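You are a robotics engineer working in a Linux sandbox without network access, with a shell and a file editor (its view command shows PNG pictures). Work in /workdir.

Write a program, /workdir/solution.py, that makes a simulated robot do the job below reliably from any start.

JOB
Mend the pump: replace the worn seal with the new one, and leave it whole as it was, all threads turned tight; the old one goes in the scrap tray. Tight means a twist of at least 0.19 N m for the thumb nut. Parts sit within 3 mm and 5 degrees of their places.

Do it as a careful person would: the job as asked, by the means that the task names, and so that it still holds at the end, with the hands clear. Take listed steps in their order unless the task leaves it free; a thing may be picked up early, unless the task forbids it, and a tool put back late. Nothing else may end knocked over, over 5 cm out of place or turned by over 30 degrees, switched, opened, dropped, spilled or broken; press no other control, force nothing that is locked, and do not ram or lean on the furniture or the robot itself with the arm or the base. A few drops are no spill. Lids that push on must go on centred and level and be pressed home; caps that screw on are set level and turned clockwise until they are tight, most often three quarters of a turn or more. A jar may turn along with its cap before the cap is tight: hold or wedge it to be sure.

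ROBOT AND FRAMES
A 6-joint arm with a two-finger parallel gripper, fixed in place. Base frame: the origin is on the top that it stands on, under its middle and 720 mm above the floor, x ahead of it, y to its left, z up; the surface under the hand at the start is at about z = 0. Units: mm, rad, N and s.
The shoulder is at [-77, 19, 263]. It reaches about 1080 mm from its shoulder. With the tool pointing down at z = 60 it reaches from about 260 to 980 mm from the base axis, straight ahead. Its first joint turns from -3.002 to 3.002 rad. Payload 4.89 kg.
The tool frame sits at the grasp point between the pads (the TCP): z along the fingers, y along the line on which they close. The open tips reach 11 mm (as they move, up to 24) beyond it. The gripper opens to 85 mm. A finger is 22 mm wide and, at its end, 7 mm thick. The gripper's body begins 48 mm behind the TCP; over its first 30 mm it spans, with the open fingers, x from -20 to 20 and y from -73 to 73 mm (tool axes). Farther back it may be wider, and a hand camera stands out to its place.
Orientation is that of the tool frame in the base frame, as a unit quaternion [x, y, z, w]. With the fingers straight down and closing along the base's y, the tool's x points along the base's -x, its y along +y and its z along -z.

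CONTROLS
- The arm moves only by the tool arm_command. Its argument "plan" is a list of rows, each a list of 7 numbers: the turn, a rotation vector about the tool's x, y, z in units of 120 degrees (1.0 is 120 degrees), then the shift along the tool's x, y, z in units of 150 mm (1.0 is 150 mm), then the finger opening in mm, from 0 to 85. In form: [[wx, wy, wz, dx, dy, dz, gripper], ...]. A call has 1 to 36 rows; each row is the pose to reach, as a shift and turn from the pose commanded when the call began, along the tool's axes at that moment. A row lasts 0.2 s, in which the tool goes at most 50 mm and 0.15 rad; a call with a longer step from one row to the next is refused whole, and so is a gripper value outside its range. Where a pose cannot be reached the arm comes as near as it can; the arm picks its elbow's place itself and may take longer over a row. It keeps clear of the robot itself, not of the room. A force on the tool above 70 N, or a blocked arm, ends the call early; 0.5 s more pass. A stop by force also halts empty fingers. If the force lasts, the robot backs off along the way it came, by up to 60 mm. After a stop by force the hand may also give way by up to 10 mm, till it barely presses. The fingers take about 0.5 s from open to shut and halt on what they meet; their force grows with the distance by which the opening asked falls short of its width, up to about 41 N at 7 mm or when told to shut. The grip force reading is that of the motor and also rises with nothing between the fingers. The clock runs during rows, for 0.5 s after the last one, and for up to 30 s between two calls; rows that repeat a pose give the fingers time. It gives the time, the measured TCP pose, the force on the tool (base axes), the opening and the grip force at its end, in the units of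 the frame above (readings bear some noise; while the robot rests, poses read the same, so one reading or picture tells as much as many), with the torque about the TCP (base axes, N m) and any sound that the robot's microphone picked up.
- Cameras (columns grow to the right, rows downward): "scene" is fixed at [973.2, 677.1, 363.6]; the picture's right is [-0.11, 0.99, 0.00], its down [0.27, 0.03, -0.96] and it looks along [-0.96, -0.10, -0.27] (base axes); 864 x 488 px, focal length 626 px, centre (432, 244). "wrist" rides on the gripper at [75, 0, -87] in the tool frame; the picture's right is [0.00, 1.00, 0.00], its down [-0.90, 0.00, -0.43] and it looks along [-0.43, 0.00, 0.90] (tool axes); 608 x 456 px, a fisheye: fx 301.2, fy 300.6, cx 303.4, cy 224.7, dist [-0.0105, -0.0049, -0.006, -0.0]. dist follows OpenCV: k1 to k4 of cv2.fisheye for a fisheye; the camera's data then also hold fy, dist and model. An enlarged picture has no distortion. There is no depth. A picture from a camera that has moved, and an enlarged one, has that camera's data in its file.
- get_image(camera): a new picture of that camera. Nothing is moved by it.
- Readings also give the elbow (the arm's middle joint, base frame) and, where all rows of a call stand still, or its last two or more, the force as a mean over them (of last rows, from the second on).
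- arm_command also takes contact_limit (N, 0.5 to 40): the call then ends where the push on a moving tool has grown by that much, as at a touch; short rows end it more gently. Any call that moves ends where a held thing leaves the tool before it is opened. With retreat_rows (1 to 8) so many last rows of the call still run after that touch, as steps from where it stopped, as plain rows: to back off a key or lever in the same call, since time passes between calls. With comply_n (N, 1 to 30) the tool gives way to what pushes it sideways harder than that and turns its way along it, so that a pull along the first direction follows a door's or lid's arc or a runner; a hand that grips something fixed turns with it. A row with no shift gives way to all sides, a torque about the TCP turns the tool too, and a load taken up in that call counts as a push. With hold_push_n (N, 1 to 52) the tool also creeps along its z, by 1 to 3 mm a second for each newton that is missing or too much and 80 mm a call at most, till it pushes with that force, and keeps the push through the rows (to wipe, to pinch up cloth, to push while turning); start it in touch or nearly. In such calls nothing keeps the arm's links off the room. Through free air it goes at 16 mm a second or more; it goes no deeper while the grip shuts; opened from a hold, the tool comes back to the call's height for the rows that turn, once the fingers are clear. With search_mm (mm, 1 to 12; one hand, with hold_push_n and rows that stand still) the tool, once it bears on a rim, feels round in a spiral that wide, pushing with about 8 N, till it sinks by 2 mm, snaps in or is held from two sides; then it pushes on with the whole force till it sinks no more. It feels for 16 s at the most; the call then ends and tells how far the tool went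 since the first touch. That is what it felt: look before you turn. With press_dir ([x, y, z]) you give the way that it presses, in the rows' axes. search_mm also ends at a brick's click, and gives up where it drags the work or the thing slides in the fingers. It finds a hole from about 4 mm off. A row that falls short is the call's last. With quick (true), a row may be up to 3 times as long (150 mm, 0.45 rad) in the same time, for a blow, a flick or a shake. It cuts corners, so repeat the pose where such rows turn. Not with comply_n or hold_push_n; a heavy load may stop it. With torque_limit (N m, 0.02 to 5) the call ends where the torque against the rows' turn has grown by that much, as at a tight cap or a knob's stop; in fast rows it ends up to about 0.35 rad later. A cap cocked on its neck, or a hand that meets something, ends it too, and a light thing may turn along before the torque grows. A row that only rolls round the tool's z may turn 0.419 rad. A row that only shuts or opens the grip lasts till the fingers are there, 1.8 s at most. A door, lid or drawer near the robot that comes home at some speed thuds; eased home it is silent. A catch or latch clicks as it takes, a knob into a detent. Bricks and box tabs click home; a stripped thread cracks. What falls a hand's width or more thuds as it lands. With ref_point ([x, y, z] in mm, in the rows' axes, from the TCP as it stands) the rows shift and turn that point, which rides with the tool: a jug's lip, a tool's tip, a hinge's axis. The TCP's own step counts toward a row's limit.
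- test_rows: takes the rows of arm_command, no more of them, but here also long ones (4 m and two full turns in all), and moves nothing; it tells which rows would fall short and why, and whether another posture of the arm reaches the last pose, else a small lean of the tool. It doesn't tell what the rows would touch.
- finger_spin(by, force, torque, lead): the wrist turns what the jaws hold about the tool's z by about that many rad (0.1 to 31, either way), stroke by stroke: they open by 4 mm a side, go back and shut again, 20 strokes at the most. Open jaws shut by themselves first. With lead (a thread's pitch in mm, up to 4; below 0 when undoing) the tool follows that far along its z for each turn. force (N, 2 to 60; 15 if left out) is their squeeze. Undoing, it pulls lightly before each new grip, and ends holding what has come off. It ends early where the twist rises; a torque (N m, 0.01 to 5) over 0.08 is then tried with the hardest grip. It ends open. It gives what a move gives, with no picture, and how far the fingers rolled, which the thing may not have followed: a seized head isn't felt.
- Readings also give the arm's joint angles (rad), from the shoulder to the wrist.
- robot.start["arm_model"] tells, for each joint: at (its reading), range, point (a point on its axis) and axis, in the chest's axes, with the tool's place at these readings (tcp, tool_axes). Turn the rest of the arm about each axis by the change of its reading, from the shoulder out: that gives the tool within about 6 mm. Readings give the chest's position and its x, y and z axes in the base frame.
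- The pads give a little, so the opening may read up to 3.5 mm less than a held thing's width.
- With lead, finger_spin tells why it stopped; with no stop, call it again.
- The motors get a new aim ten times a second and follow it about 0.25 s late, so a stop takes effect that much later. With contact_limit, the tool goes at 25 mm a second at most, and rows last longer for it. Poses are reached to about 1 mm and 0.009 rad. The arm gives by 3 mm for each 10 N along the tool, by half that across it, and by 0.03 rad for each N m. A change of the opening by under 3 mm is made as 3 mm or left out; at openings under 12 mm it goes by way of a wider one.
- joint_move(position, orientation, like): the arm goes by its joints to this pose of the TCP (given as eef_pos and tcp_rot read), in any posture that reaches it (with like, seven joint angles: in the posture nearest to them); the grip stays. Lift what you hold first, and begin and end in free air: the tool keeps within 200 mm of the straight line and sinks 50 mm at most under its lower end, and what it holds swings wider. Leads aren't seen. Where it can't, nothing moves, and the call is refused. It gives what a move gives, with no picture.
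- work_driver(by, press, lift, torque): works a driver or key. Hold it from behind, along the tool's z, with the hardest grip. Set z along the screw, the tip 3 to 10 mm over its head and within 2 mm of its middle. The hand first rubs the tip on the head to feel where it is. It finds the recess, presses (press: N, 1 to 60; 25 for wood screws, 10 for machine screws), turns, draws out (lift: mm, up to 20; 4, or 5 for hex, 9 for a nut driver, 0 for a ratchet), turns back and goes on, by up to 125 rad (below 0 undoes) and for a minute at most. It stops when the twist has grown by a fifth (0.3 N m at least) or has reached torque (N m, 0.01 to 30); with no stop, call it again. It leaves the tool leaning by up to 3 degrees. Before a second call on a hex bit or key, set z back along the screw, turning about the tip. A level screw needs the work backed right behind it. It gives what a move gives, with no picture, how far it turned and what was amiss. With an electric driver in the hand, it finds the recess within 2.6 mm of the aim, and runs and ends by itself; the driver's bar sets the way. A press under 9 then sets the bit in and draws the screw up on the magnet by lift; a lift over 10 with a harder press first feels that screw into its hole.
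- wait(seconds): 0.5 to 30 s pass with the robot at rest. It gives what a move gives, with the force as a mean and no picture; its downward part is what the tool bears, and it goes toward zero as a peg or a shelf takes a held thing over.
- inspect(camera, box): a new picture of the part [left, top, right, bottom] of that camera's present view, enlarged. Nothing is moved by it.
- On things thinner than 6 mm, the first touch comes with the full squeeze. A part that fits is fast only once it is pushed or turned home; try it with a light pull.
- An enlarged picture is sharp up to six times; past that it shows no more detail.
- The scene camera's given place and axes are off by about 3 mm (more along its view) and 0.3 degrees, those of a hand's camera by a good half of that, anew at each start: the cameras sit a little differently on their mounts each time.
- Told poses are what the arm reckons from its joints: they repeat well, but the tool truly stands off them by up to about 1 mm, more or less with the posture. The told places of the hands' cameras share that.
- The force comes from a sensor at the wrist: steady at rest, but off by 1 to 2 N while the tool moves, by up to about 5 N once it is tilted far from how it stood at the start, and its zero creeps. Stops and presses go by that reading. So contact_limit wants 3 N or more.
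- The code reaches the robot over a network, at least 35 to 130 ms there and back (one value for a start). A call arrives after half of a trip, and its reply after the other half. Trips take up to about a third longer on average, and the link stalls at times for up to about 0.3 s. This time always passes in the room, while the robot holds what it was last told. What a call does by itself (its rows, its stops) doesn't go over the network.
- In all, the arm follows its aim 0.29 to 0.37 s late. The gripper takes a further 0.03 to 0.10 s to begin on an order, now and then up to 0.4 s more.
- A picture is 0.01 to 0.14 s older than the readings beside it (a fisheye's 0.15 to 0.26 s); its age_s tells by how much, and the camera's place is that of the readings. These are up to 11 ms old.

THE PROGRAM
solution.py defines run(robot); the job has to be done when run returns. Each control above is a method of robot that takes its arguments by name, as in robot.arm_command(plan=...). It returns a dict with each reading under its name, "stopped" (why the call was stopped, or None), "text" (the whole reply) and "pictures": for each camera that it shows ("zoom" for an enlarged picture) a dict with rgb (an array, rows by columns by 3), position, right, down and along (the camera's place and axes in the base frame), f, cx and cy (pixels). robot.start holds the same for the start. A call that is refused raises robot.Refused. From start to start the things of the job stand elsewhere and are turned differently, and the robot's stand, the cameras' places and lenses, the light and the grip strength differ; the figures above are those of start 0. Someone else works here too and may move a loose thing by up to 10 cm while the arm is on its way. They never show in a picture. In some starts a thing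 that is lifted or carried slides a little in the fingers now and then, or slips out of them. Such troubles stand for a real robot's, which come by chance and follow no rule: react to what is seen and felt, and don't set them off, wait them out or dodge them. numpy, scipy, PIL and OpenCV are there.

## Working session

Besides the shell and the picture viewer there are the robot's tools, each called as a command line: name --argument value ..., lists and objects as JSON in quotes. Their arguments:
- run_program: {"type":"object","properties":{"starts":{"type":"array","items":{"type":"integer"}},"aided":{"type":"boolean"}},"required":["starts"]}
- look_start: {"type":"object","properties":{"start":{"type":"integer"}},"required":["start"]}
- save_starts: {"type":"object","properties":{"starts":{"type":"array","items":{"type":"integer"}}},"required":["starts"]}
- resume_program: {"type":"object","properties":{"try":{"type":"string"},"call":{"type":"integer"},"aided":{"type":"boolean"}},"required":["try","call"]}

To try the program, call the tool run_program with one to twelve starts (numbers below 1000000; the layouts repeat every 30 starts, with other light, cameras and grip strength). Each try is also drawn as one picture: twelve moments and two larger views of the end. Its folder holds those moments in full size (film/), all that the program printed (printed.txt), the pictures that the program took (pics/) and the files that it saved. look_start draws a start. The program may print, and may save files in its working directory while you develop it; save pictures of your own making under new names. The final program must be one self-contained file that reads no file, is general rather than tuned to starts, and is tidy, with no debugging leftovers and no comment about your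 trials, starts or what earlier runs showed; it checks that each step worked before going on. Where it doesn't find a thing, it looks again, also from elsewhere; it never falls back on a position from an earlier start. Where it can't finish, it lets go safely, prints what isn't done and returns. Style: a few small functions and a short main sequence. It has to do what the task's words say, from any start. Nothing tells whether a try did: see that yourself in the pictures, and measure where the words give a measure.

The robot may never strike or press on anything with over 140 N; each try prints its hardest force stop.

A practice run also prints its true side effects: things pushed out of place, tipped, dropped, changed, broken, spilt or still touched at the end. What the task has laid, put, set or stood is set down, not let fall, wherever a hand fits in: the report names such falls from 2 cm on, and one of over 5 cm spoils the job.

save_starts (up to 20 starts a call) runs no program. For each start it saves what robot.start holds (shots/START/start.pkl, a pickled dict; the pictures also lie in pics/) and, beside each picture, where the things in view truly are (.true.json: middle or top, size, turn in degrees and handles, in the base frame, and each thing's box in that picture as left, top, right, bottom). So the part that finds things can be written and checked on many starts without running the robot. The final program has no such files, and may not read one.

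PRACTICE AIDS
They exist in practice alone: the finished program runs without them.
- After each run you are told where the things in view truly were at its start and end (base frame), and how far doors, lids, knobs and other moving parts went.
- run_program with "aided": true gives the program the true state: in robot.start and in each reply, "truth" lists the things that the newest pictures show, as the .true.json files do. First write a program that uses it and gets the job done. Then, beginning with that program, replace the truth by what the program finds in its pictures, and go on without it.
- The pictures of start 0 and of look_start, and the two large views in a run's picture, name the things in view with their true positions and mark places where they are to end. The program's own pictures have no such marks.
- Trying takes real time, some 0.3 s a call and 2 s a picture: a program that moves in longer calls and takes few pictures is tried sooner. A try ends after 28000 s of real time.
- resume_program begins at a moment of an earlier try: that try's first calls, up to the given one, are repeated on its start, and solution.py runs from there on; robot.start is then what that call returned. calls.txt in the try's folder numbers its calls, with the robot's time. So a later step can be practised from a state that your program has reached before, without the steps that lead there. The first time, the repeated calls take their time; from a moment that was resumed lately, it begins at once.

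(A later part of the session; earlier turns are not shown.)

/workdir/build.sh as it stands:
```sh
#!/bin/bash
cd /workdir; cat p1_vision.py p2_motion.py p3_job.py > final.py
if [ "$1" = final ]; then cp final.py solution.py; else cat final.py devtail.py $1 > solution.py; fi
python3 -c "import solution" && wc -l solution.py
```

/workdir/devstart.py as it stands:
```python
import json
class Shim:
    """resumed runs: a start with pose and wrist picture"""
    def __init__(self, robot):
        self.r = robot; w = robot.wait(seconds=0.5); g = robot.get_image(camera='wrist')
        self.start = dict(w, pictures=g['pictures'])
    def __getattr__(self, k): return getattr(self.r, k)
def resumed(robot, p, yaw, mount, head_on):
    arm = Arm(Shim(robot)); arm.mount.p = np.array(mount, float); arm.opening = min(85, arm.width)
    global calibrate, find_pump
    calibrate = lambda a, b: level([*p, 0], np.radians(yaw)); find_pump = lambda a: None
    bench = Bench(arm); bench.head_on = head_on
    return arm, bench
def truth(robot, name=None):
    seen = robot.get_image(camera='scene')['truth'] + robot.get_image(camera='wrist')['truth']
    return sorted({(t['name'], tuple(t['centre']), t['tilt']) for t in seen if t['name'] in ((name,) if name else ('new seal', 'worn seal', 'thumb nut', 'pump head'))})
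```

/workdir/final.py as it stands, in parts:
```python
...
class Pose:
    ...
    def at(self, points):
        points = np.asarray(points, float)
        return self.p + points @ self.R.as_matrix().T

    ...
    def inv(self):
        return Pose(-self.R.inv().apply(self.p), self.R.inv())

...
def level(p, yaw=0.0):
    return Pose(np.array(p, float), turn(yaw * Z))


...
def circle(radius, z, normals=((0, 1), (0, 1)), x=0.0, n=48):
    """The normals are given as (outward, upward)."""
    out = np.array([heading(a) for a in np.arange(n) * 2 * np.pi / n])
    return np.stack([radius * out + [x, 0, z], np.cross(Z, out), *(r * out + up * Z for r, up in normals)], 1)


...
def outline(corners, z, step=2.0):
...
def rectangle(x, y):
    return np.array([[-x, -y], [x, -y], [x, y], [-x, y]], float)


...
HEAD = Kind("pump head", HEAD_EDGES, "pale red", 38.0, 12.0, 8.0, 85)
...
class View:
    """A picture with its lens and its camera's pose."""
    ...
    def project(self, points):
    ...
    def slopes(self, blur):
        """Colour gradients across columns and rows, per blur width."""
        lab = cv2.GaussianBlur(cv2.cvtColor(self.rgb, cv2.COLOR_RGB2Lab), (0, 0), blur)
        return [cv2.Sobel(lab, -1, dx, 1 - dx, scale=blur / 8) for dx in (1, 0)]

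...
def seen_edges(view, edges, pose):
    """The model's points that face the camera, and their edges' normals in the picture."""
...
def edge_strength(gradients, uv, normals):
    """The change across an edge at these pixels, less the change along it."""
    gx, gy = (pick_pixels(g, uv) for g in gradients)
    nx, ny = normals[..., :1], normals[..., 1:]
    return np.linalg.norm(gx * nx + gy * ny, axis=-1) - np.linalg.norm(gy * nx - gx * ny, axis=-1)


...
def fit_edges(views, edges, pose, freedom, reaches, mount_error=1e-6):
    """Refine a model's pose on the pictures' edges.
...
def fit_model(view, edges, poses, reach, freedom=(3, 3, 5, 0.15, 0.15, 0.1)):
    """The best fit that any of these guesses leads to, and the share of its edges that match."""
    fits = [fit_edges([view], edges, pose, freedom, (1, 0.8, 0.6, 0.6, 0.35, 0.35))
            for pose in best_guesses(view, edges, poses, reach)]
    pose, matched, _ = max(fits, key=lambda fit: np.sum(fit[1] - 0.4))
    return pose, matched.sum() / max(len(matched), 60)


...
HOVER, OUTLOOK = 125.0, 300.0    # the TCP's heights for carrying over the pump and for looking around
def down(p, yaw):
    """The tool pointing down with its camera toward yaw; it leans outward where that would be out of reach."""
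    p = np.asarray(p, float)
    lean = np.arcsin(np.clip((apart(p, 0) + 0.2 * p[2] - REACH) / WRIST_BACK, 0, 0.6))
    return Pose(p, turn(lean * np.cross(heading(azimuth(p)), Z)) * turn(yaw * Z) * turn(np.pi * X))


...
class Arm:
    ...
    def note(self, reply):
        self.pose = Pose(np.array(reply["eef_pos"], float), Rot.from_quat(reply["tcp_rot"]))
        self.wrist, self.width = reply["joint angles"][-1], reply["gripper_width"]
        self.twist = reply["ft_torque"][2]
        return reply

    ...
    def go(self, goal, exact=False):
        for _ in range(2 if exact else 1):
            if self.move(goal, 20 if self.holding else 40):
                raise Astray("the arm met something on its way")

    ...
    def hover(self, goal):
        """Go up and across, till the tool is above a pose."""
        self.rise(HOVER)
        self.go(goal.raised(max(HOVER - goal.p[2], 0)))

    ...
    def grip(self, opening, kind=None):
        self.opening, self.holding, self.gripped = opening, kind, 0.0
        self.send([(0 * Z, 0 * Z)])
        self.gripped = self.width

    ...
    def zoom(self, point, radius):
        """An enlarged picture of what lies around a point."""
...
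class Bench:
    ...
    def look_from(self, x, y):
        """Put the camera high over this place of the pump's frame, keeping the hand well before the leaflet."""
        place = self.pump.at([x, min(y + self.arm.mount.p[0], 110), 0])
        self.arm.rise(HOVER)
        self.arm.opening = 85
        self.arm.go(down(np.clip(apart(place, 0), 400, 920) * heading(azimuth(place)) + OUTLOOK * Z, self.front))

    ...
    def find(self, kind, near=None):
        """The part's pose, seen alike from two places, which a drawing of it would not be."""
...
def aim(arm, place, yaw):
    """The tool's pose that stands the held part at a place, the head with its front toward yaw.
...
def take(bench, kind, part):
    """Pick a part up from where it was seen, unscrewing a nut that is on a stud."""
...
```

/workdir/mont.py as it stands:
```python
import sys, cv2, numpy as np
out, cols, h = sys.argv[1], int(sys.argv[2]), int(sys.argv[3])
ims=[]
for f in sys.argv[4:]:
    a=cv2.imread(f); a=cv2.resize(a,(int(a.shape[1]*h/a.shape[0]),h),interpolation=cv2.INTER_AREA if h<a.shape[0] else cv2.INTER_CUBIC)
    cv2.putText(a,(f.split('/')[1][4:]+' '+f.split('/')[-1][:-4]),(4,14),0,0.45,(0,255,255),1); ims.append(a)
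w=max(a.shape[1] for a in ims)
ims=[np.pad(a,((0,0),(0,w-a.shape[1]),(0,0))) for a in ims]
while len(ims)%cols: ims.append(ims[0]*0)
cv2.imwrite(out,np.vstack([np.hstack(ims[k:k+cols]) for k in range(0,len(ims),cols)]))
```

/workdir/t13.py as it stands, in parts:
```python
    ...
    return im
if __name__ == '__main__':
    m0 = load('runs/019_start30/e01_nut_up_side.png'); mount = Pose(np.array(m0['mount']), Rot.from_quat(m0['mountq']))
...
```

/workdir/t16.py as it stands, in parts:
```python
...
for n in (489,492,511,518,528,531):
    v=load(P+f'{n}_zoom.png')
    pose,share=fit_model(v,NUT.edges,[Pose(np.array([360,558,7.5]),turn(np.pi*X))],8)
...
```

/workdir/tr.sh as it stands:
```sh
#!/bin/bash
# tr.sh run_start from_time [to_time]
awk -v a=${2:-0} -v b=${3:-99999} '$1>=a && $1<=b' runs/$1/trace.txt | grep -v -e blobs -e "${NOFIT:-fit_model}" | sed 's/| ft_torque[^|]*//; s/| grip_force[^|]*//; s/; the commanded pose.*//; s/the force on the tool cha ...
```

run_program --starts '[116,131,132,133,134,135,136,137,138,139,140,141]'

```text
start 116: the program ran to its end; ended at 786 s after 445 calls; force stops 0; side effects: none; picture: runs/028_start116/film.png
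truly, at the start (base frame, mm): new seal middle [284.0, 652.0, 6.0], turned 3.0 degrees; pump head middle [163.0, 615.0, 62.0], turned 45.0 degrees; thumb nut middle [143.0, 595.0, 82.0], turned 45.0 degrees; thumb nut middle [182.0, 635.0, 82.0], turned 45.0 degrees; scrap top [332.0, 757.0, 4.0], turned 42.0 degrees
truly, at the end (base frame, mm): pump head middle [163.0, 616.0, 62.0], turned 45.0 degrees; thumb nut middle [143.0, 595.0, 82.0], turned -31.0 degrees; thumb nut middle [182.0, 635.0, 82.0], turned 102.0 degrees; worn seal middle [333.0, 757.0, 10.0], turned 90.0 degrees; scrap top [332.0, 757.0, 4.0], turned 42.0 degrees; leaflet middle [19.0, 800.0, 133.0], turned 42.0 degrees; seal rest middle [50.0, 445.0, 7.0], turned 49.0 degrees; scrap tray middle [332.0, 757.0, 11.0], turned 42.0 degrees
Trying again: the pump head is not in the fingers.
The pump is mended.

start 131: the program ran to its end; ended at 730 s after 432 calls; force stops 0; side effects: none; picture: runs/028_start131/film.png
truly, at the start (base frame, mm): new seal middle [456.0, 574.0, 6.0], turned 129.0 degrees; pump head middle [269.0, 651.0, 62.0], turned 45.0 degrees; thumb nut middle [249.0, 631.0, 82.0], turned 45.0 degrees; thumb nut middle [289.0, 670.0, 82.0], turned 45.0 degrees; scrap top [438.0, 792.0, 4.0], turned 42.0 degrees; red cartridge middle [-137.0, 342.0, 46.0], turned 45.0 degrees; bleed screw middle [-73.0, 366.0, 23.0], turned 45.0 degrees; yellow cartridge middle [-105.0, 310.0, 46.0], turned 45.0 degrees; green cartridge middle [-72.0, 277.0, 46.0], turned 45.0 degrees; vacuum gauge middle [-16.0, 309.0, 27.0], turned 45.0 degrees; blue cartridge middle [-40.0, 245.0, 46.0], turned 45.0 degrees; yellow stopcock middle [-174.0, 301.0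, 23.0], turned 45.0 degrees; fittings holder middle [-88.0, 293.0, 8.0], turned 45.0 degrees; blue stopcock middle [-142.0, 269.0, 23.0], turned 45.0 degrees; red stopcock middle [-109.0, 236.0, 23.0], turned 45.0 degrees; seal rest middle [156.0, 481.0, 7.0], turned 49.0 degrees
truly, at the end (base frame, mm): pump head middle [269.0, 650.0, 62.0], turned 45.0 degrees; thumb nut middle [249.0, 631.0, 82.0], turned -32.0 degrees; thumb nut middle [289.0, 670.0, 82.0], turned -31.0 degrees; worn seal middle [440.0, 793.0, 10.0], turned 90.0 degrees; scrap top [438.0, 792.0, 4.0], turned 42.0 degrees; leaflet middle [98.0, 751.0, 133.0], turned 35.0 degrees; seal rest middle [156.0, 481.0, 7.0], turned 49.0 degrees; scrap tray middle [438.0, 792.0, 11.0], turned 42.0 degrees
The pump is mended.

start 132: the program ran to its end; ended at 784 s after 446 calls; force stops 0; side effects: none; picture: runs/028_start132/film.png
truly, at the start (base frame, mm): new seal middle [290.0, 700.0, 6.0], turned 135.0 degrees; pump head middle [233.0, 615.0, 62.0], turned 45.0 degrees; thumb nut middle [214.0, 595.0, 82.0], turned 45.0 degrees; thumb nut middle [253.0, 635.0, 82.0], turned 45.0 degrees; scrap top [403.0, 757.0, 4.0], turned 42.0 degrees; seal rest middle [120.0, 445.0, 7.0], turned 49.0 degrees; scrap tray middle [403.0, 757.0, 11.0], turned 42.0 degrees; leaflet middle [101.0, 764.0, 133.0], turned 52.0 degrees
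truly, at the end (base frame, mm): pump head middle [234.0, 616.0, 62.0], turned 45.0 degrees; thumb nut middle [214.0, 595.0, 82.0], turned -132.0 degrees; thumb nut middle [253.0, 635.0, 82.0], turned 52.0 degrees; worn seal middle [404.0, 757.0, 10.0], turned 90.0 degrees; scrap top [403.0, 757.0, 4.0], turned 42.0 degrees; leaflet middle [101.0, 764.0, 133.0], turned 52.0 degrees; seal rest middle [120.0, 445.0, 7.0], turned 49.0 degrees; scrap tray middle [403.0, 757.0, 11.0], turned 42.0 degrees
Trying again: the thumb nut is not in the fingers.
The pump is mended.

start 133: the program ran to its end; ended at 724 s after 428 calls; force stops 0; side effects: none; picture: runs/028_start133/film.png
truly, at the start (base frame, mm): new seal middle [413.0, 619.0, 6.0], turned 165.0 degrees; pump head middle [233.0, 686.0, 62.0], turned 45.0 degrees; thumb nut middle [214.0, 666.0, 82.0], turned 45.0 degrees; thumb nut middle [253.0, 706.0, 82.0], turned 45.0 degrees; scrap top [326.0, 768.0, 4.0], turned 138.0 degrees; bleed screw middle [-108.0, 401.0, 23.0], turned 45.0 degrees; vacuum gauge middle [-52.0, 344.0, 27.0], turned 45.0 degrees; yellow cartridge middle [-140.0, 345.0, 46.0], turned 45.0 degrees; red cartridge middle [-173.0, 378.0, 46.0], turned 45.0 degrees; green cartridge middle [-107.0, 313.0, 46.0], turned 45.0 degrees; blue cartridge middle [-75.0, 280.0, 46.0], turned 45.0 degrees; seal rest middle [120.0, 516.0, 7.0], turned 49.0 degrees; fittings holder middle [-124.0, 329.0, 8.0], turned 45.0 degrees; blue stopcock middle [-177.0, 304.0, 23.0], turned 45.0 degrees; yellow stopcock middle [-209.0, 337.0, 23.0], turned 45.0 degrees; red stopcock middle [-144.0, 272.0, 23.0], turned 45.0 degrees
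truly, at the end (base frame, mm): pump head middle [233.0, 686.0, 62.0], turned 46.0 degrees; thumb nut middle [214.0, 666.0, 82.0], turned -6.0 degrees; thumb nut middle [253.0, 706.0, 82.0], turned 44.0 degrees; worn seal middle [333.0, 761.0, 10.0], turned 0.0 degrees; scrap top [326.0, 768.0, 4.0], turned 138.0 degrees; leaflet middle [41.0, 794.0, 133.0], turned 53.0 degrees; scrap tray middle [326.0, 768.0, 11.0], turned 138.0 degrees; seal rest middle [120.0, 516.0, 7.0], turned 49.0 degrees
Trying again: the thumb nut is not in the fingers.
The pump is mended.

start 134: the program ran to its end; ended at 727 s after 430 calls; force stops 0; side effects: none; picture: runs/028_start134/film.png
truly, at the start (base frame, mm): new seal middle [280.0, 528.0, 6.0], turned 14.0 degrees; pump head middle [233.0, 686.0, 62.0], turned 45.0 degrees; thumb nut middle [214.0, 666.0, 82.0], turned 45.0 degrees; thumb nut middle [253.0, 706.0, 82.0], turned 45.0 degrees; scrap top [403.0, 827.0, 4.0], turned 42.0 degrees; red cartridge middle [-173.0, 378.0, 46.0], turned 45.0 degrees; yellow cartridge middle [-140.0, 345.0, 46.0], turned 45.0 degrees; green cartridge middle [-107.0, 313.0, 46.0], turned 45.0 degrees; bleed screw middle [-108.0, 401.0, 23.0], turned 45.0 degrees; blue cartridge middle [-75.0, 280.0, 46.0], turned 45.0 degrees; yellow stopcock middle [-209.0, 337.0, 23.0], turned 45.0 degrees; vacuum gauge middle [-52.0, 344.0, 27.0], turned 45.0 degrees; blue stopcock middle [-177.0, 304.0, 23.0], turned 45.0 degrees; red stopcock middle [-144.0, 272.0, 23.0], turned 45.0 degrees; fittings holder middle [-124.0, 329.0, 8.0], turned 45.0 degrees; green stopcock middle [-112.0, 239.0, 23.0], turned 45.0 degrees
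truly, at the end (base frame, mm): pump head middle [234.0, 686.0, 62.0], turned 45.0 degrees; thumb nut middle [214.0, 666.0, 82.0], turned -37.0 degrees; thumb nut middle [253.0, 706.0, 82.0], turned 60.0 degrees; worn seal middle [405.0, 827.0, 10.0], turned 0.0 degrees; scrap top [403.0, 827.0, 4.0], turned 42.0 degrees; leaflet middle [75.0, 783.0, 133.0], turned 44.0 degrees; seal rest middle [120.0, 516.0, 7.0], turned 49.0 degrees; scrap tray middle [403.0, 827.0, 11.0], turned 42.0 degrees
The pump is mended.

start 135: the program ran to its end; ended at 723 s after 433 calls; force stops 0; side effects: none; picture: runs/028_start135/film.png
truly, at the start (base frame, mm): new seal middle [238.0, 464.0, 6.0], turned 90.0 degrees; pump head middle [233.0, 686.0, 62.0], turned 45.0 degrees; thumb nut middle [214.0, 666.0, 82.0], turned 45.0 degrees; thumb nut middle [253.0, 706.0, 82.0], turned 45.0 degrees; scrap top [403.0, 827.0, 4.0], turned 42.0 degrees
truly, at the end (base frame, mm): pump head middle [234.0, 686.0, 62.0], turned 45.0 degrees; thumb nut middle [214.0, 666.0, 82.0], turned -15.0 degrees; thumb nut middle [253.0, 706.0, 82.0], turned 43.0 degrees; worn seal middle [405.0, 827.0, 10.0], turned 90.0 degrees; scrap top [403.0, 827.0, 4.0], turned 42.0 degrees; leaflet middle [73.0, 899.0, 133.0], turned 45.0 degrees; seal rest middle [120.0, 516.0, 7.0], turned 49.0 degrees; scrap tray middle [403.0, 827.0, 11.0], turned 42.0 degrees
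The pump is mended.

start 136: the program ran to its end; ended at 777 s after 456 calls; force stops 0; side effects: none; picture: runs/028_start136/film.png
truly, at the start (base frame, mm): new seal middle [203.0, 537.0, 6.0], turned -4.0 degrees; pump head middle [269.0, 651.0, 62.0], turned 45.0 degrees; thumb nut middle [249.0, 631.0, 82.0], turned 45.0 degrees; thumb nut middle [289.0, 670.0, 82.0], turned 45.0 degrees; scrap top [438.0, 792.0, 4.0], turned 42.0 degrees
truly, at the end (base frame, mm): pump head middle [269.0, 651.0, 62.0], turned 45.0 degrees; thumb nut middle [249.0, 631.0, 82.0], turned -13.0 degrees; thumb nut middle [289.0, 670.0, 82.0], turned -34.0 degrees; worn seal middle [438.0, 793.0, 10.0], turned 90.0 degrees; scrap top [438.0, 792.0, 4.0], turned 42.0 degrees; leaflet middle [129.0, 816.0, 133.0], turned 45.0 degrees; seal rest middle [156.0, 481.0, 7.0], turned 49.0 degrees; scrap tray middle [438.0, 792.0, 11.0], turned 42.0 degrees
Trying again: the fingers met something beside the pump head.
Trying again: the thumb nut is not in the fingers.
The pump is mended.

start 137: the program ran to its end; ended at 827 s after 477 calls; force stops 0; side effects: none; picture: runs/028_start137/film.png
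truly, at the start (base frame, mm): new seal middle [224.0, 545.0, 6.0], turned 44.0 degrees; pump head middle [233.0, 686.0, 62.0], turned 45.0 degrees; thumb nut middle [214.0, 666.0, 82.0], turned 45.0 degrees; thumb nut middle [253.0, 706.0, 82.0], turned 45.0 degrees; scrap top [403.0, 827.0, 4.0], turned 42.0 degrees; bleed screw middle [-108.0, 401.0, 23.0], turned 45.0 degrees; red cartridge middle [-173.0, 378.0, 46.0], turned 45.0 degrees; yellow cartridge middle [-140.0, 345.0, 46.0], turned 45.0 degrees; vacuum gauge middle [-52.0, 344.0, 27.0], turned 45.0 degrees; green cartridge middle [-107.0, 313.0, 46.0], turned 45.0 degrees; blue cartridge middle [-75.0, 280.0, 46.0], turned 45.0 degrees; seal rest middle [120.0, 516.0, 7.0], turned 49.0 degrees; fittings holder middle [-124.0, 329.0, 8.0], turned 45.0 degrees; yellow stopcock middle [-209.0, 337.0, 23.0], turned 45.0 degrees; blue stopcock middle [-177.0, 304.0, 23.0], turned 45.0 degrees; leaflet middle [30.0, 790.0, 133.0], turned 56.0 degrees
truly, at the end (base frame, mm): pump head middle [233.0, 686.0, 62.0], turned 45.0 degrees; thumb nut middle [214.0, 666.0, 82.0], turned 8.0 degrees; thumb nut middle [253.0, 706.0, 82.0], turned -160.0 degrees; worn seal middle [403.0, 829.0, 10.0], turned 0.0 degrees; scrap top [403.0, 827.0, 4.0], turned 42.0 degrees; leaflet middle [30.0, 790.0, 133.0], turned 56.0 degrees; seal rest middle [120.0, 516.0, 7.0], turned 49.0 degrees; scrap tray middle [403.0, 827.0, 11.0], turned 42.0 degrees
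Trying again: the thumb nut is not in the fingers.
Trying again: the thumb nut is not in the fingers.
Trying again: the thumb nut sits askew in the fingers.
Trying again: the thumb nut sits askew in the fingers.
The pump is mended.

start 138: the program ran to its end; ended at 694 s after 427 calls; force stops 0; side effects: none; picture: runs/028_start138/film.png
truly, at the start (base frame, mm): new seal middle [382.0, 533.0, 6.0], turned 6.0 degrees; pump head middle [198.0, 580.0, 62.0], turned 45.0 degrees; thumb nut middle [178.0, 560.0, 82.0], turned 45.0 degrees; thumb nut middle [218.0, 600.0, 82.0], turned 45.0 degrees; scrap top [368.0, 721.0, 4.0], turned 42.0 degrees; leaflet middle [-64.0, 681.0, 133.0], turned 41.0 degrees; seal rest middle [85.0, 410.0, 7.0], turned 49.0 degrees; bleed screw middle [-144.0, 295.0, 23.0], turned 45.0 degrees; vacuum gauge middle [-87.0, 238.0, 27.0], turned 45.0 degrees; yellow cartridge middle [-175.0, 239.0, 46.0], turned 45.0 degrees; red cartridge middle [-208.0, 272.0, 46.0], turned 45.0 degrees; green cartridge middle [-143.0, 206.0, 46.0], turned 45.0 degrees
truly, at the end (base frame, mm): pump head middle [198.0, 580.0, 62.0], turned 45.0 degrees; thumb nut middle [178.0, 560.0, 82.0], turned -25.0 degrees; thumb nut middle [218.0, 600.0, 82.0], turned -30.0 degrees; worn seal middle [368.0, 722.0, 10.0], turned 90.0 degrees; scrap top [368.0, 721.0, 4.0], turned 42.0 degrees; leaflet middle [-64.0, 681.0, 133.0], turned 41.0 degrees; seal rest middle [85.0, 410.0, 7.0], turned 49.0 degrees; scrap tray middle [368.0, 721.0, 11.0], turned 42.0 degrees
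The pump is mended.

start 139: the program ran to its end; ended at 765 s after 439 calls; force stops 0; side effects: none; picture: runs/028_start139/film.png
truly, at the start (base frame, mm): new seal middle [363.0, -491.0, 6.0], turned -99.0 degrees; pump head middle [270.0, -600.0, 62.0], turned -90.0 degrees; thumb nut middle [270.0, -572.0, 82.0], turned -90.0 degrees; thumb nut middle [270.0, -628.0, 82.0], turned -90.0 degrees; scrap top [250.0, -820.0, 4.0], turned -93.0 degrees; red cartridge middle [339.0, -95.0, 46.0], turned -90.0 degrees; bleed screw middle [310.0, -157.0, 23.0], turned -90.0 degrees; yellow cartridge middle [293.0, -95.0, 46.0], turned -90.0 degrees; yellow stopcock middle [336.0, -40.0, 23.0], turned -90.0 degrees; green cartridge middle [247.0, -95.0, 46.0], turned -90.0 degrees; vacuum gauge middle [230.0, -157.0, 27.0], turned -90.0 degrees; blue stopcock middle [290.0, -40.0, 23.0], turned -90.0 degrees; fittings holder middle [270.0, -95.0, 8.0], turned -90.0 degrees; blue cartridge middle [201.0, -95.0, 46.0], turned -90.0 degrees; red stopcock middle [244.0, -40.0, 23.0], turned -90.0 degrees; seal rest middle [230.0, -400.0, 7.0], turned -86.0 degrees
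truly, at the end (base frame, mm): pump head middle [270.0, -600.0, 62.0], turned -91.0 degrees; thumb nut middle [270.0, -572.0, 82.0], turned -132.0 degrees; thumb nut middle [270.0, -628.0, 82.0], turned -59.0 degrees; worn seal middle [250.0, -821.0, 10.0], turned -135.0 degrees; scrap top [250.0, -820.0, 4.0], turned -93.0 degrees; leaflet middle [520.0, -638.0, 133.0], turned -90.0 degrees; seal rest middle [230.0, -400.0, 7.0], turned -86.0 degrees; scrap tray middle [250.0, -820.0, 11.0], turned -93.0 degrees
Trying again: the fingers met something beside the pump head.
The pump is mended.

start 140: the program ran to its end; ended at 878 s after 522 calls; force stops 0; side effects: none; picture: runs/028_start140/film.png
truly, at the start (base frame, mm): new seal middle [358.0, 480.0, 6.0], turned -18.0 degrees; pump head middle [233.0, 615.0, 62.0], turned 45.0 degrees; thumb nut middle [214.0, 595.0, 82.0], turned 45.0 degrees; thumb nut middle [253.0, 635.0, 82.0], turned 45.0 degrees; scrap top [403.0, 757.0, 4.0], turned 42.0 degrees; seal rest middle [120.0, 445.0, 7.0], turned 49.0 degrees; bleed screw middle [-108.0, 330.0, 23.0], turned 45.0 degrees; vacuum gauge middle [-52.0, 274.0, 27.0], turned 45.0 degrees; leaflet middle [59.0, 769.0, 133.0], turned 35.0 degrees; yellow cartridge middle [-140.0, 274.0, 46.0], turned 45.0 degrees; red cartridge middle [-173.0, 307.0, 46.0], turned 45.0 degrees; green cartridge middle [-107.0, 242.0, 46.0], turned 45.0 degrees; blue cartridge middle [-75.0, 209.0, 46.0], turned 45.0 degrees; fittings holder middle [-124.0, 258.0, 8.0], turned 45.0 degrees
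truly, at the end (base frame, mm): pump head middle [233.0, 615.0, 62.0], turned 45.0 degrees; thumb nut middle [253.0, 635.0, 82.0], turned 103.0 degrees; thumb nut middle [214.0, 595.0, 82.0], turned -29.0 degrees; worn seal middle [406.0, 757.0, 10.0], turned 90.0 degrees; scrap top [403.0, 757.0, 4.0], turned 42.0 degrees; leaflet middle [59.0, 769.0, 133.0], turned 35.0 degrees; seal rest middle [120.0, 445.0, 7.0], turned 49.0 degrees; scrap tray middle [403.0, 757.0, 11.0], turned 42.0 degrees
Trying again: the thumb nut is not in the fingers.
Trying again: the thumb nut is not in the fingers.
Trying again: the thumb nut sits askew in the fingers.
Trying again: the thumb nut sits askew in the fingers.
The pump is mended.

start 141: the program ran to its end; ended at 798 s after 465 calls; force stops 0; side effects: none; picture: runs/028_start141/film.png
truly, at the start (base frame, mm): new seal middle [248.0, 532.0, 11.0], turned 36.0 degrees; pump head middle [304.0, 757.0, 62.0], turned 45.0 degrees; thumb nut middle [284.0, 737.0, 82.0], turned 45.0 degrees; thumb nut middle [324.0, 776.0, 82.0], turned 45.0 degrees; scrap top [474.0, 898.0, 4.0], turned 42.0 degrees; seal rest middle [277.0, 566.0, 7.0], turned 76.0 degrees; vacuum gauge middle [19.0, 415.0, 27.0], turned 45.0 degrees
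truly, at the end (base frame, mm): pump head middle [304.0, 757.0, 62.0], turned 45.0 degrees; thumb nut middle [284.0, 737.0, 82.0], turned -12.0 degrees; thumb nut middle [324.0, 776.0, 82.0], turned -33.0 degrees; worn seal middle [473.0, 902.0, 10.0], turned -63.0 degrees; scrap top [474.0, 898.0, 4.0], turned 42.0 degrees; leaflet middle [163.0, 937.0, 133.0], turned 36.0 degrees; seal rest middle [273.0, 568.0, 7.0], turned 75.0 degrees; scrap tray middle [474.0, 898.0, 11.0], turned 42.0 degrees
Trying again: the new seal sits askew in the fingers.
Trying again: the new seal is not in the fingers.
The pump is mended.
```

```bash
cd /workdir; for s in 116 131 132 133 134 135 136 137 138 139 140 141; do echo -n "$s: "; grep -E "zero|final_twist" runs/028_start$s/trace.txt | awk '/zero/{z=$4} /final_twist/{printf "%s %.2f | ", $(NF-2), $NF-z}'; grep "two views" runs/028_start$s/trace.txt | tail -1 | cut -c1-90; done; for s in 136 139; do grep -B6 -A8 "beside the pump head" runs/028_start$s/trace.txt | grep -v -e fit_model -e blobs | sed 's/| ft_torque[^|]*//; s/| grip_force[^|]*//' | cut -c1-190; echo; done
```

```text
116: True 0.37 | True 0.37 | 783.8 c363 two views <[162.8 615.1   0.2] y44.9 t0.2> 0.88
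131: True 0.32 | True 0.30 | 727.7 c351 two views <[269.  650.3   0.3] y45.3 t0.1> 0.79
132: True 0.31 | True 0.33 | 781.8 c363 two views <[233.5 615.4   0.3] y45.0 t0.2> 0.70
133: True 0.36 | True 0.32 | 721.5 c348 two views <[233.  685.8  -0.1] y45.0 t0.1> 0.81
134: True 0.40 | True 0.34 | 724.9 c352 two views <[233.2 685.7  -0.3] y45.0 t0.1> 0.85
135: True 0.32 | True 0.34 | 721.3 c354 two views <[233.3 685.1  -0.1] y44.9 t0.0> 0.85
136: True 0.44 | True 0.31 | 774.9 c369 two views <[268.7 650.9  -0.3] y45.1 t0.0> 0.75
137: True 0.40 | True 0.40 | 824.4 c385 two views <[233.5 686.   -0. ] y45.2 t0.0> 0.85
138: True 0.31 | True 0.31 | 692.4 c349 two views <[198.5 579.7  -0.3] y44.9 t0.1> 0.80
139: True 0.31 | True 0.34 | 763.1 c356 two views <[ 270.5 -599.8    0.2] y-90.0 t0.2> 0.87
140: True 0.31 | True 0.35 | 876.3 c422 two views <[234.2 614.9  -0.1] y45.2 t0.0> 0.86
141: True 0.37 | True 0.31 | 796.2 c376 two views <[302.8 756.7  -0.3] y45.0 t0.2> 0.83
399.6 c188 find  pump head [450.1 581.4  13.8] -> <[450.1 581.1  14. ] y45.0 t0.5> 
399.6 c188 choose_grasp  pump head <[450.1 581.1  14. ] y45.0 t0.5> -> <[450.1 581.1  22. ] y-45.0 t180.0> 
407.8 c192    ! eef_pos: [450.4, 581.3, 35.1] | ft_force: [0.0, 0.4, 1.3] | gripper_width: 85.1 | stopped in row 9: the force on the tool changed by as much as was asked; the commanded pose 
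407.8 c192 grip_on RAISED the fingers met something beside the pump head
418.4 c198 find  pump head [450.4 581.3  12. ] -> <[428.7 532.8  14. ] y44.4 t1.0> 
418.4 c198 choose_grasp  pump head <[428.7 532.8  14. ] y44.4 t1.0> -> <[431.5 529.9  22. ] y-45.6 t180.0> 
429.4 c203 grip_on  pump head <[428.7 532.8  14. ] y44.4 t1.0> -> None 

402.8 c189 find  pump head [ 139.6 -689.2   13.3] -> <[ 139.5 -688.9   14.1] y-90.5 t0.3> 
402.8 c189 choose_grasp  pump head <[ 139.5 -688.9   14.1] y-90.5 t0.3> -> <[ 139.5 -688.9   22.1] y179.5 t180.0> 
411.2 c193    ! eef_pos: [139.1, -689.5, 33.9] | ft_force: [-1.4, 1.0, 2.7] | gripper_width: 85.6 | stopped in row 11: the force on the tool changed by as much as was asked; the commanded po
411.2 c193 grip_on RAISED the fingers met something beside the pump head
422.5 c199 find  pump head [ 139.1 -689.5   12. ] -> <[ 156.8 -768.2   13.5] y-93.0 t0.3> 
422.5 c199 choose_grasp  pump head <[ 156.8 -768.2   13.5] y-93.0 t0.3> -> <[ 156.8 -768.2   21.5] y177.0 t180.0> 
433.7 c204 grip_on  pump head <[ 156.8 -768.2   13.5] y-93.0 t0.3> -> None 
```

```bash
cd /workdir && ./tr.sh 028_start141 315 440 | cut -c1-170; ./tr.sh 028_start116 250 340 | cut -c1-170
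```

```text
316.2 c147 grip_on  worn seal <[302.5 756.6  55.5] y-0.0 t0.5> -> None 
319.9 c149 look_in_hand -> None lean -0.7 w 21.1
325.4 c151 spot_tray   -> [471.3 901.1   4. ] 
333.8 c154    ! eef_pos: [468.5, 896.3, 31.6] | ft_force: [-0.8, 1.7, 1.5] | w: 21.1 | stopped in row 16: touch
336.5 c156 set_down  [471.3 901.1   4. ] -> None 
344.6 c160 find  worn seal [471.6 901.    5.5] -> <[472.2 902.7   7.8] y-0.6 t0.6> 
347.4 c161 spot_tray   -> [470.4 901.    4. ] 
347.4 c161 bring  worn seal [303.1 756.7  55.5]   -> [472.2 902.7   7.8] 
358.8 c167 find  new seal None -> <[246.8 532.4   8.2] y-3.3 t42.5> 
358.8 c167 choose_grasp  new seal <[246.8 532.4  11.5] y-3.3 t42.5> -> <[245.3 525.9  28.7] y-103.3 t158.7> 
370.1 c172 grip_on  new seal <[246.8 532.4  11.5] y-3.3 t42.5> -> None 
373.2 c174 look_in_hand -> None lean -19.8 w 22.1
373.2 c174 seat RAISED the new seal sits askew in the fingers
384.9 c178    ! eef_pos: [358.7, 609.9, 26.0] | ft_force: [-0.6, 0.0, 0.8] | w: 22.1 | stopped in row 14: touch
387.7 c180 set_down  [364.  605.4   0. ] -> None 
394.9 c184 find  new seal [363.7 605.2   5.5] -> <[365.2 605.3   3.4] y-0.1 t1.0> 
394.9 c184 choose_grasp  new seal <[365.2 605.3   5.5] y-0.1 t1.0> -> <[365.2 605.3  25.5] y0.0 t180.0> 
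407.0 c190 grip_on RAISED the new seal is not in the fingers
418.2 c196 find  new seal [365.  605.2   5.5] -> <[361.7 550.    4.2] y-1.6 t1.0> 
418.2 c196 choose_grasp  new seal <[361.7 550.    5.5] y-1.6 t1.0> -> <[361.7 550.   25.5] y0.0 t180.0> 
428.8 c201 grip_on  new seal <[361.7 550.    5.5] y-1.6 t1.0> -> None 
431.9 c203 look_in_hand -> None lean -0.2 w 22.1
252.0 c115 find  thumb nut [318.5 544.7   7.5] -> <[318.4 544.1   7.4] y1.5 t1.0> 
252.0 c115 bring  thumb nut [182.5 635.   81.5]   -> [318.4 544.1   7.4] 
260.5 c119 find  pump head [162.6 615.2  62. ] -> <[162.5 614.4  64. ] y45.1 t0.8> 
260.5 c119 choose_grasp  pump head <[162.5 614.4  64. ] y45.1 t0.8> -> <[162.5 614.4  72. ] y-44.9 t180.0> 
271.6 c124 grip_on  pump head <[162.5 614.4  64. ] y45.1 t0.8> -> None 
275.3 c126 look_in_hand -> None lean -0.2 w 76.0
285.3 c130    ! eef_pos: [202.0, 448.4, 21.4] | ft_force: [0.6, -0.1, -2.5] | w: 76.0 | stopped in row 16: touch
288.1 c132 set_down  [201.9 448.3   0. ] -> None 
295.8 c136 find  pump head [201.9 448.4  12. ] -> <[201.5 448.   14.6] y45.0 t1.0> 
295.8 c136 bring  pump head [162.6 615.2  62. ]   -> [201.5 448.   14.6] 
304.5 c140 find  worn seal [162.6 615.2  55.5] -> <[162.6 615.2  54.9] y-0.2 t0.6> 
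307.6 c141 spot_tray   -> [331.7 757.7   4. ] 
307.6 c141 choose_grasp  worn seal <[162.6 615.2  55.5] y-0.2 t0.6> -> <[162.6 615.2  75.5] y-90.1 t180.0> 
317.3 c146 grip_on  worn seal <[162.6 615.2  55.5] y-0.2 t0.6> -> None 
321.0 c148 look_in_hand -> None lean -0.9 w 21.2
326.7 c150 spot_tray   -> [332.5 757.2   4. ] 
333.8 c153    ! eef_pos: [332.9, 757.3, 29.7] | ft_force: [0.4, -0.1, 1.4] | w: 21.2 | stopped in row 16: touch
336.6 c155 set_down  [332.5 757.2   4. ] -> None 
```

```bash
cd /workdir && for r in 028_start116 023_start99 023_start101; do grep -B4 -A7 "RAISED the pump head is not" runs/$r/trace.txt | grep -v -e blobs -e fit_model | sed 's/| ft_torque[^|]*//; s/| grip_force[^|]*//' | cut -c1-170; echo; done; awk 'length > 120 {print FILENAME": "FNR": "length}' p?_*.py; grep -h "left the tool" runs/02[2368]*/trace.txt | wc -l
```

```text
415.6 c192 grip_on  pump head <[201.3 448.3  14. ] y44.9 t0.9> -> None 
418.5 c194 look_in_hand -> None lean -0.1 w 76.0
420.4 c195    ! eef_pos: [200.4, 448.7, 99.4] | ft_force: [0.4, -0.4, -0.5] | gripper_width: 0.0 | stopped in row 4: the held thing left the tool; the commanded pose is n
421.9 c196 seat RAISED the pump head is not in the fingers
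430.6 c201 find  pump head [200.3 448.8  12. ] -> <[206.2 447.6  14.2] y31.7 t0.8> 
430.6 c201 choose_grasp  pump head <[206.2 447.6  14.2] y31.7 t0.8> -> <[206.2 447.6  22.2] y-58.3 t180.0> 
441.9 c206 grip_on  pump head <[206.2 447.6  14.2] y31.7 t0.8> -> None 


440.0 c206 grip_on  pump head <[360.8 467.4  14.7] y45.6 t0.8> -> None 
443.6 c208 look_in_hand -> None lean -0.2 w 76.0
448.1 c210    ! eef_pos: [293.4, 601.2, 125.5] | ft_force: [0.8, 0.7, 0.1] | gripper_width: 0.0 | stopped in row 9: the held thing left the tool; the commanded pose is no
448.1 c210 seat RAISED the pump head is not in the fingers
457.0 c215 find  pump head [293.4 601.2  12. ] -> <[313.7 560.8  20.5] y42.7 t11.2> 
457.0 c215 choose_grasp  pump head <[313.7 560.8  20.5] y42.7 t11.2> -> <[313.7 560.8  28.5] y-47.3 t180.0> 
468.4 c220 grip_on  pump head <[313.7 560.8  20.5] y42.7 t11.2> -> None 

p1_old.py: 260: 121
p1_vision.py: 272: 121
p2_motion.py: 96: 124
p2_old.py: 93: 124
p3_job.py: 33: 122
p3_job.py: 156: 121
p3_job.py: 162: 123
p3_old.py: 33: 122
p3_old.py: 156: 121
p3_old.py: 162: 123
33
```

```bash
cd /workdir && grep calibrate runs/028_start138/trace.txt; ./tr.sh 028_start138 340 420 | cut -c1-150; awk '$2>=372 && $2<=392' runs/028_start138/calls.txt | tr '\n' ';'; cat > d9.py <<'E'
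def run(robot):
    arm, bench = resumed(robot, P, YAW, MOUNT, False)
    rng = np.random.default_rng(SEED); near = None
    for k in range(14):
        part = bench.find(HEAD, near)
        try:
            take(bench, HEAD, part)
            goal = bench.pump.at([rng.uniform(-60, 60), rng.uniform(-75, -5), HOVER - 8])
            arm.hover(aim(arm, goal, bench.front + rng.uniform(-.3, .3)))
            arm.grip(85)
        except Astray as e:
            print('astray', e)
        robot.wait(seconds=1); bench.look_from(0, -100)
        t = [t for t in robot.get_image(camera='wrist')['truth'] if t['name'] == 'pump head']
        print(k, arm.note(robot.wait(seconds=.5))['clock'], bench.pump.inv().at(goal), '->', [(bench.pump.inv().at(x['centre']), x['tilt']) for x in t])
        if not t or t[0]['tilt'] > 25: print(t); break
        near = np.array(t[0]['centre'], float)
E
```

```text
20.0 c10 calibrate -> <[198.3 579.6   0. ] y44.9 t0.0> mount [ 75.4  -1.4 -88.7]
344.5 c171 grip_on  new seal <[381.9 531.9   5.5] y-1.8 t0.1> -> None 
347.2 c173 look_in_hand -> None lean 0.3 w 22.1
353.6 c176 look_in_hand -> None lean -0.4 w 22.1
360.0 c179    ! eef_pos: [197.3, 578.6, 76.4] | ft_force: [0.8, -0.1, 1.0] | w: 22.1 | stopped in row 14: touch
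360.0 c179 seat  [198.3 579.6  55.5] -2.36 66.00 -> None err [ 0.2  0.1 -1.1]
370.6 c185 find  new seal [196.9 578.5  55.5] -> <[197.2 579.4  55.8] y-0.0 t0.4> 
370.6 c185 bring  new seal None   -> [197.2 579.4  55.8] 
379.2 c189 find  pump head [247.7 406.9  14.2] -> <[247.9 407.   13.6] y44.9 t0.8> 
379.2 c189 choose_grasp  pump head <[247.9 407.   13.6] y44.9 t0.8> -> <[247.9 407.   21.6] y-45.1 t180.0> 
389.6 c194 grip_on  pump head <[247.9 407.   13.6] y44.9 t0.8> -> None 
392.5 c196 look_in_hand -> None lean -0.4 w 75.9
398.4 c199 look_in_hand -> None lean -0.4 w 75.9
406.8 c203    ! eef_pos: [197.7, 579.7, 71.5] | ft_force: [0.2, -1.2, -2.0] | w: 75.9 | stopped in row 3: touch
406.8 c203 seat  [198.3 579.6  62. ] -0.79 84.00 -> None err [-0.2 -0.2  0.3]
416.1 c209 find  pump head [197.6 579.8  62. ] -> <[197.1 579.3  63.1] y44.9 t0.7> 
416.1 c209 bring  pump head [247.7 406.9  14.2]   -> [197.1 579.3  63.1] 
234 374.2 s arm_command;235 374.3 s get_image;236 375.4 s wait;237 375.5 s inspect;238 378.2 s arm_command;239 379.2 s wait;240 379.3 s inspect;241 380.2 s get_image;242 382.2 s arm_command;243 383.5 s arm_command;244 384.5 s arm_command;245 388.0 s arm_command;246 389.6 s arm_command;247 391.4 s arm_command;
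```

```bash
cd /workdir && rm -f p?_old.py; sed -i '1i P, YAW, MOUNT, SEED = (198.3, 579.6), 44.9, (75.4, -1.4, -88.7), 1' d9.py && ./build.sh "devstart.py d9.py"
```

```text
1080 solution.py
```

resume_program --try "028_start138" --call 234 --aided true

```text
start 138: the program ran to its end; ended at 471 s after 72 calls; force stops 0; side effects: none; picture: runs/029_start138/film.png
truly, at the start (base frame, mm): new seal middle [382.0, 533.0, 6.0], turned 6.0 degrees; pump head middle [198.0, 580.0, 62.0], turned 45.0 degrees; thumb nut middle [178.0, 560.0, 82.0], turned 45.0 degrees; thumb nut middle [218.0, 600.0, 82.0], turned 45.0 degrees; scrap top [368.0, 721.0, 4.0], turned 42.0 degrees; leaflet middle [-64.0, 681.0, 133.0], turned 41.0 degrees; seal rest middle [85.0, 410.0, 7.0], turned 49.0 degrees; bleed screw middle [-144.0, 295.0, 23.0], turned 45.0 degrees; vacuum gauge middle [-87.0, 238.0, 27.0], turned 45.0 degrees; yellow cartridge middle [-175.0, 239.0, 46.0], turned 45.0 degrees; red cartridge middle [-208.0, 272.0, 46.0], turned 45.0 degrees; green cartridge middle [-143.0, 206.0, 46.0], turned 45.0 degrees
truly, at the end (base frame, mm): new seal middle [198.0, 580.0, 56.0], turned -9.0 degrees; pump head middle [431.0, 403.0, 12.0], turned 7.0 degrees; thumb nut middle [290.0, 488.0, 8.0], turned 39.0 degrees; thumb nut middle [331.0, 447.0, 8.0], turned 34.0 degrees; worn seal middle [368.0, 722.0, 10.0], turned 90.0 degrees; scrap top [368.0, 721.0, 4.0], turned 42.0 degrees; seal rest middle [85.0, 410.0, 7.0], turned 49.0 degrees; scrap tray middle [368.0, 721.0, 11.0], turned 42.0 degrees; leaflet middle [-64.0, 681.0, 133.0], turned 41.0 degrees
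0 405.2 [  1.4  -8.5 117. ] -> [(array([-127.6, -161.7,   12. ]), 0)]
1 435.4 [ 53.8 -53.2 117. ] -> [(array([  89.5, -176.1,   12. ]), 0)]
2 471.1 [ 39.3 -46.4 117. ] -> [(array([  40.2, -289.3,   12. ]), 180)]
[{'name': 'pump head', 'centre': [431.0, 403.0, 12.0], 'size': [76.0, 52.0, 24.0], 'yaw': 7.0, 'tilt': 180, 'foot_top_z': [0.0, 24.0]}]
```

```bash
cd /workdir && tail -3 runs/029_start138/calls.txt; cat > d10.py <<'E'
def run(robot):
    arm, bench = resumed(robot, (198.3, 579.6), 44.9, (75.4, -1.4, -88.7), False)
    c = np.array([431., 403, 12])
    x, y, _ = bench.pump.inv().at(c)
    for dx, dy in ((0, 0), (-120, 0), (0, 130), (100, -80)):
        bench.look_from(x + dx, y + dy); arm.zoom(c, 60)
    for yaw in (97, -83):
        arm.go(down(c + 120 * Z, np.radians(yaw))); arm.zoom(c, 50)
E
./build.sh "devstart.py d10.py"
```

```text
304 470.0 s arm_command
305 470.1 s get_image
306 471.1 s wait
1070 solution.py
```

resume_program --try "029_start138" --call 306 --aided true

```text
start 138: the program ran to its end; ended at 500 s after 22 calls; force stops 0; side effects: none; picture: runs/030_start138/film.png
truly, at the start (base frame, mm): new seal middle [382.0, 533.0, 6.0], turned 6.0 degrees; pump head middle [198.0, 580.0, 62.0], turned 45.0 degrees; thumb nut middle [178.0, 560.0, 82.0], turned 45.0 degrees; thumb nut middle [218.0, 600.0, 82.0], turned 45.0 degrees; scrap top [368.0, 721.0, 4.0], turned 42.0 degrees; leaflet middle [-64.0, 681.0, 133.0], turned 41.0 degrees; seal rest middle [85.0, 410.0, 7.0], turned 49.0 degrees; bleed screw middle [-144.0, 295.0, 23.0], turned 45.0 degrees; vacuum gauge middle [-87.0, 238.0, 27.0], turned 45.0 degrees; yellow cartridge middle [-175.0, 239.0, 46.0], turned 45.0 degrees; red cartridge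 middle [-208.0, 272.0, 46.0], turned 45.0 degrees; green cartridge middle [-143.0, 206.0, 46.0], turned 45.0 degrees
truly, at the end (base frame, mm): new seal middle [198.0, 580.0, 56.0], turned -9.0 degrees; pump head middle [431.0, 403.0, 12.0], turned 7.0 degrees; thumb nut middle [290.0, 488.0, 8.0], turned 39.0 degrees; thumb nut middle [331.0, 447.0, 8.0], turned 34.0 degrees; worn seal middle [368.0, 722.0, 10.0], turned 90.0 degrees; scrap top [368.0, 721.0, 4.0], turned 42.0 degrees; scrap tray middle [368.0, 721.0, 11.0], turned 42.0 degrees; seal rest middle [85.0, 410.0, 7.0], turned 49.0 degrees
```

```bash
cd /workdir && python3 mont.py v/a.png 3 450 $(ls runs/030_start138/pics/*zoom.png | tail -6); ls runs/030_start138/pics/*zoom.png | tail -6
```

```text
runs/030_start138/pics/357_zoom.png
runs/030_start138/pics/360_zoom.png
runs/030_start138/pics/363_zoom.png
runs/030_start138/pics/367_zoom.png
runs/030_start138/pics/371_zoom.png
runs/030_start138/pics/375_zoom.png
```

View /workdir/v/a.png

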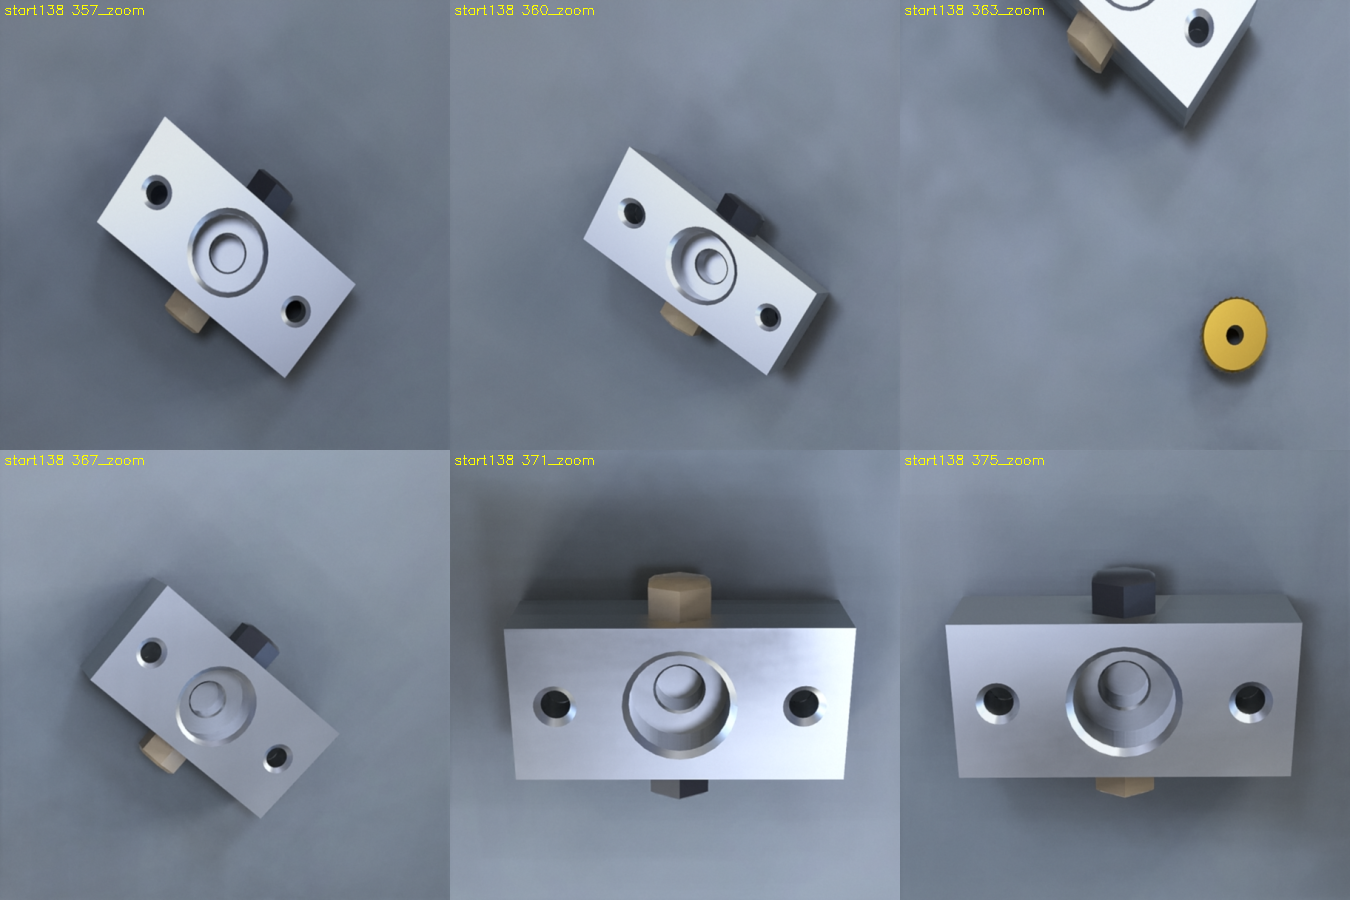

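```bash
cd /workdir && cp p1_vision.py /tmp/p1.bak && cp p2_motion.py /tmp/p2.bak && cp p3_job.py /tmp/p3.bak && mkdir -p good028 && cp p1_vision.py p2_motion.py p3_job.py final.py good028/ && cat > t17.py <<'E'
import json, sys
from final import *
def load(f):
    d=json.load(open(f[:-4]+'.json')); d['rgb']=cv2.imread(f)[:,:,::-1].copy(); return View(d)
def overlay(v,edges,pose,size=560):
    _,m,_=fit_edges([v],edges,pose,(.01,.01,.01,.001,.001,.001),(0.35,))
    pts,_=seen_edges(v,edges,pose); m=np.resize(m,len(pts))
    img=(v.rgb[:,:,::-1]*255).astype(np.uint8); s=size/img.shape[0]; crop=cv2.resize(img,None,fx=s,fy=s,interpolation=cv2.INTER_CUBIC)
    for p,w in zip(v.project(pose.at(pts)),m): cv2.circle(crop,(int((p[0]+.5)*s),int((p[1]+.5)*s)),1,(0,255,0) if w>.4 else (0,0,255),-1)
    out=np.zeros((size,size,3),np.uint8); out[:,:min(size,crop.shape[1])]=crop[:size,:size]; return out
if __name__=='__main__':
    P='runs/030_start138/pics/'
    rect=outline(rectangle(38,18),12)
    for n in (357,371,375):
        v=load(P+f'{n}_zoom.png')
        pose,share=fit_model(v,rect,[level([431,403,12],np.radians(7))],8)
        g=v.slopes(1.0); res=[]
        for x in (0,28,-28):
            rs=np.arange(2,15,0.1) if x==0 else np.arange(2,7,.1); sc=[]
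            for r in rs:
                pts,nn=seen_edges(v,circle(r,12,x=x),pose); sc.append(np.clip(edge_strength(g,v.project(pose.at(pts)),nn)/4,0,1).mean())
            sc=np.array(sc); res.append([(round(rs[i],1),round(float(sc[i]),2)) for i in range(1,len(sc)-1) if sc[i]>=sc[i-1] and sc[i]>sc[i+1] and sc[i]>.4])
        print(n,pose.p.round(1),round(share,2),res)
E
python3 t17.py | sed 's/np.float64//g'
```

```text
357 [428.8 402.2  11.3] 1.0 [[((4.1), 0.43), ((5.1), 0.7), ((5.5), 0.88), ((6.3), 1.0), ((9.6), 0.44), ((11.1), 0.89), ((13.0), 0.93)], [((3.4), 1.0), ((4.9), 0.86)], [((3.4), 1.0), ((5.0), 0.91)]]
371 [432.1 402.5  11.2] 1.0 [[((11.0), 0.52), ((11.6), 0.53), ((13.0), 0.92)], [((3.0), 0.6), ((3.6), 0.48), ((4.9), 0.81)], [((3.0), 0.57), ((3.5), 0.53), ((4.9), 0.73)]]
375 [429.4 402.9  11.3] 1.0 [[((11.0), 0.49), ((11.6), 0.47), ((12.9), 0.94)], [((3.1), 0.58), ((4.9), 0.84)], [((3.0), 0.57), ((3.6), 0.4), ((4.9), 0.88)]]
```

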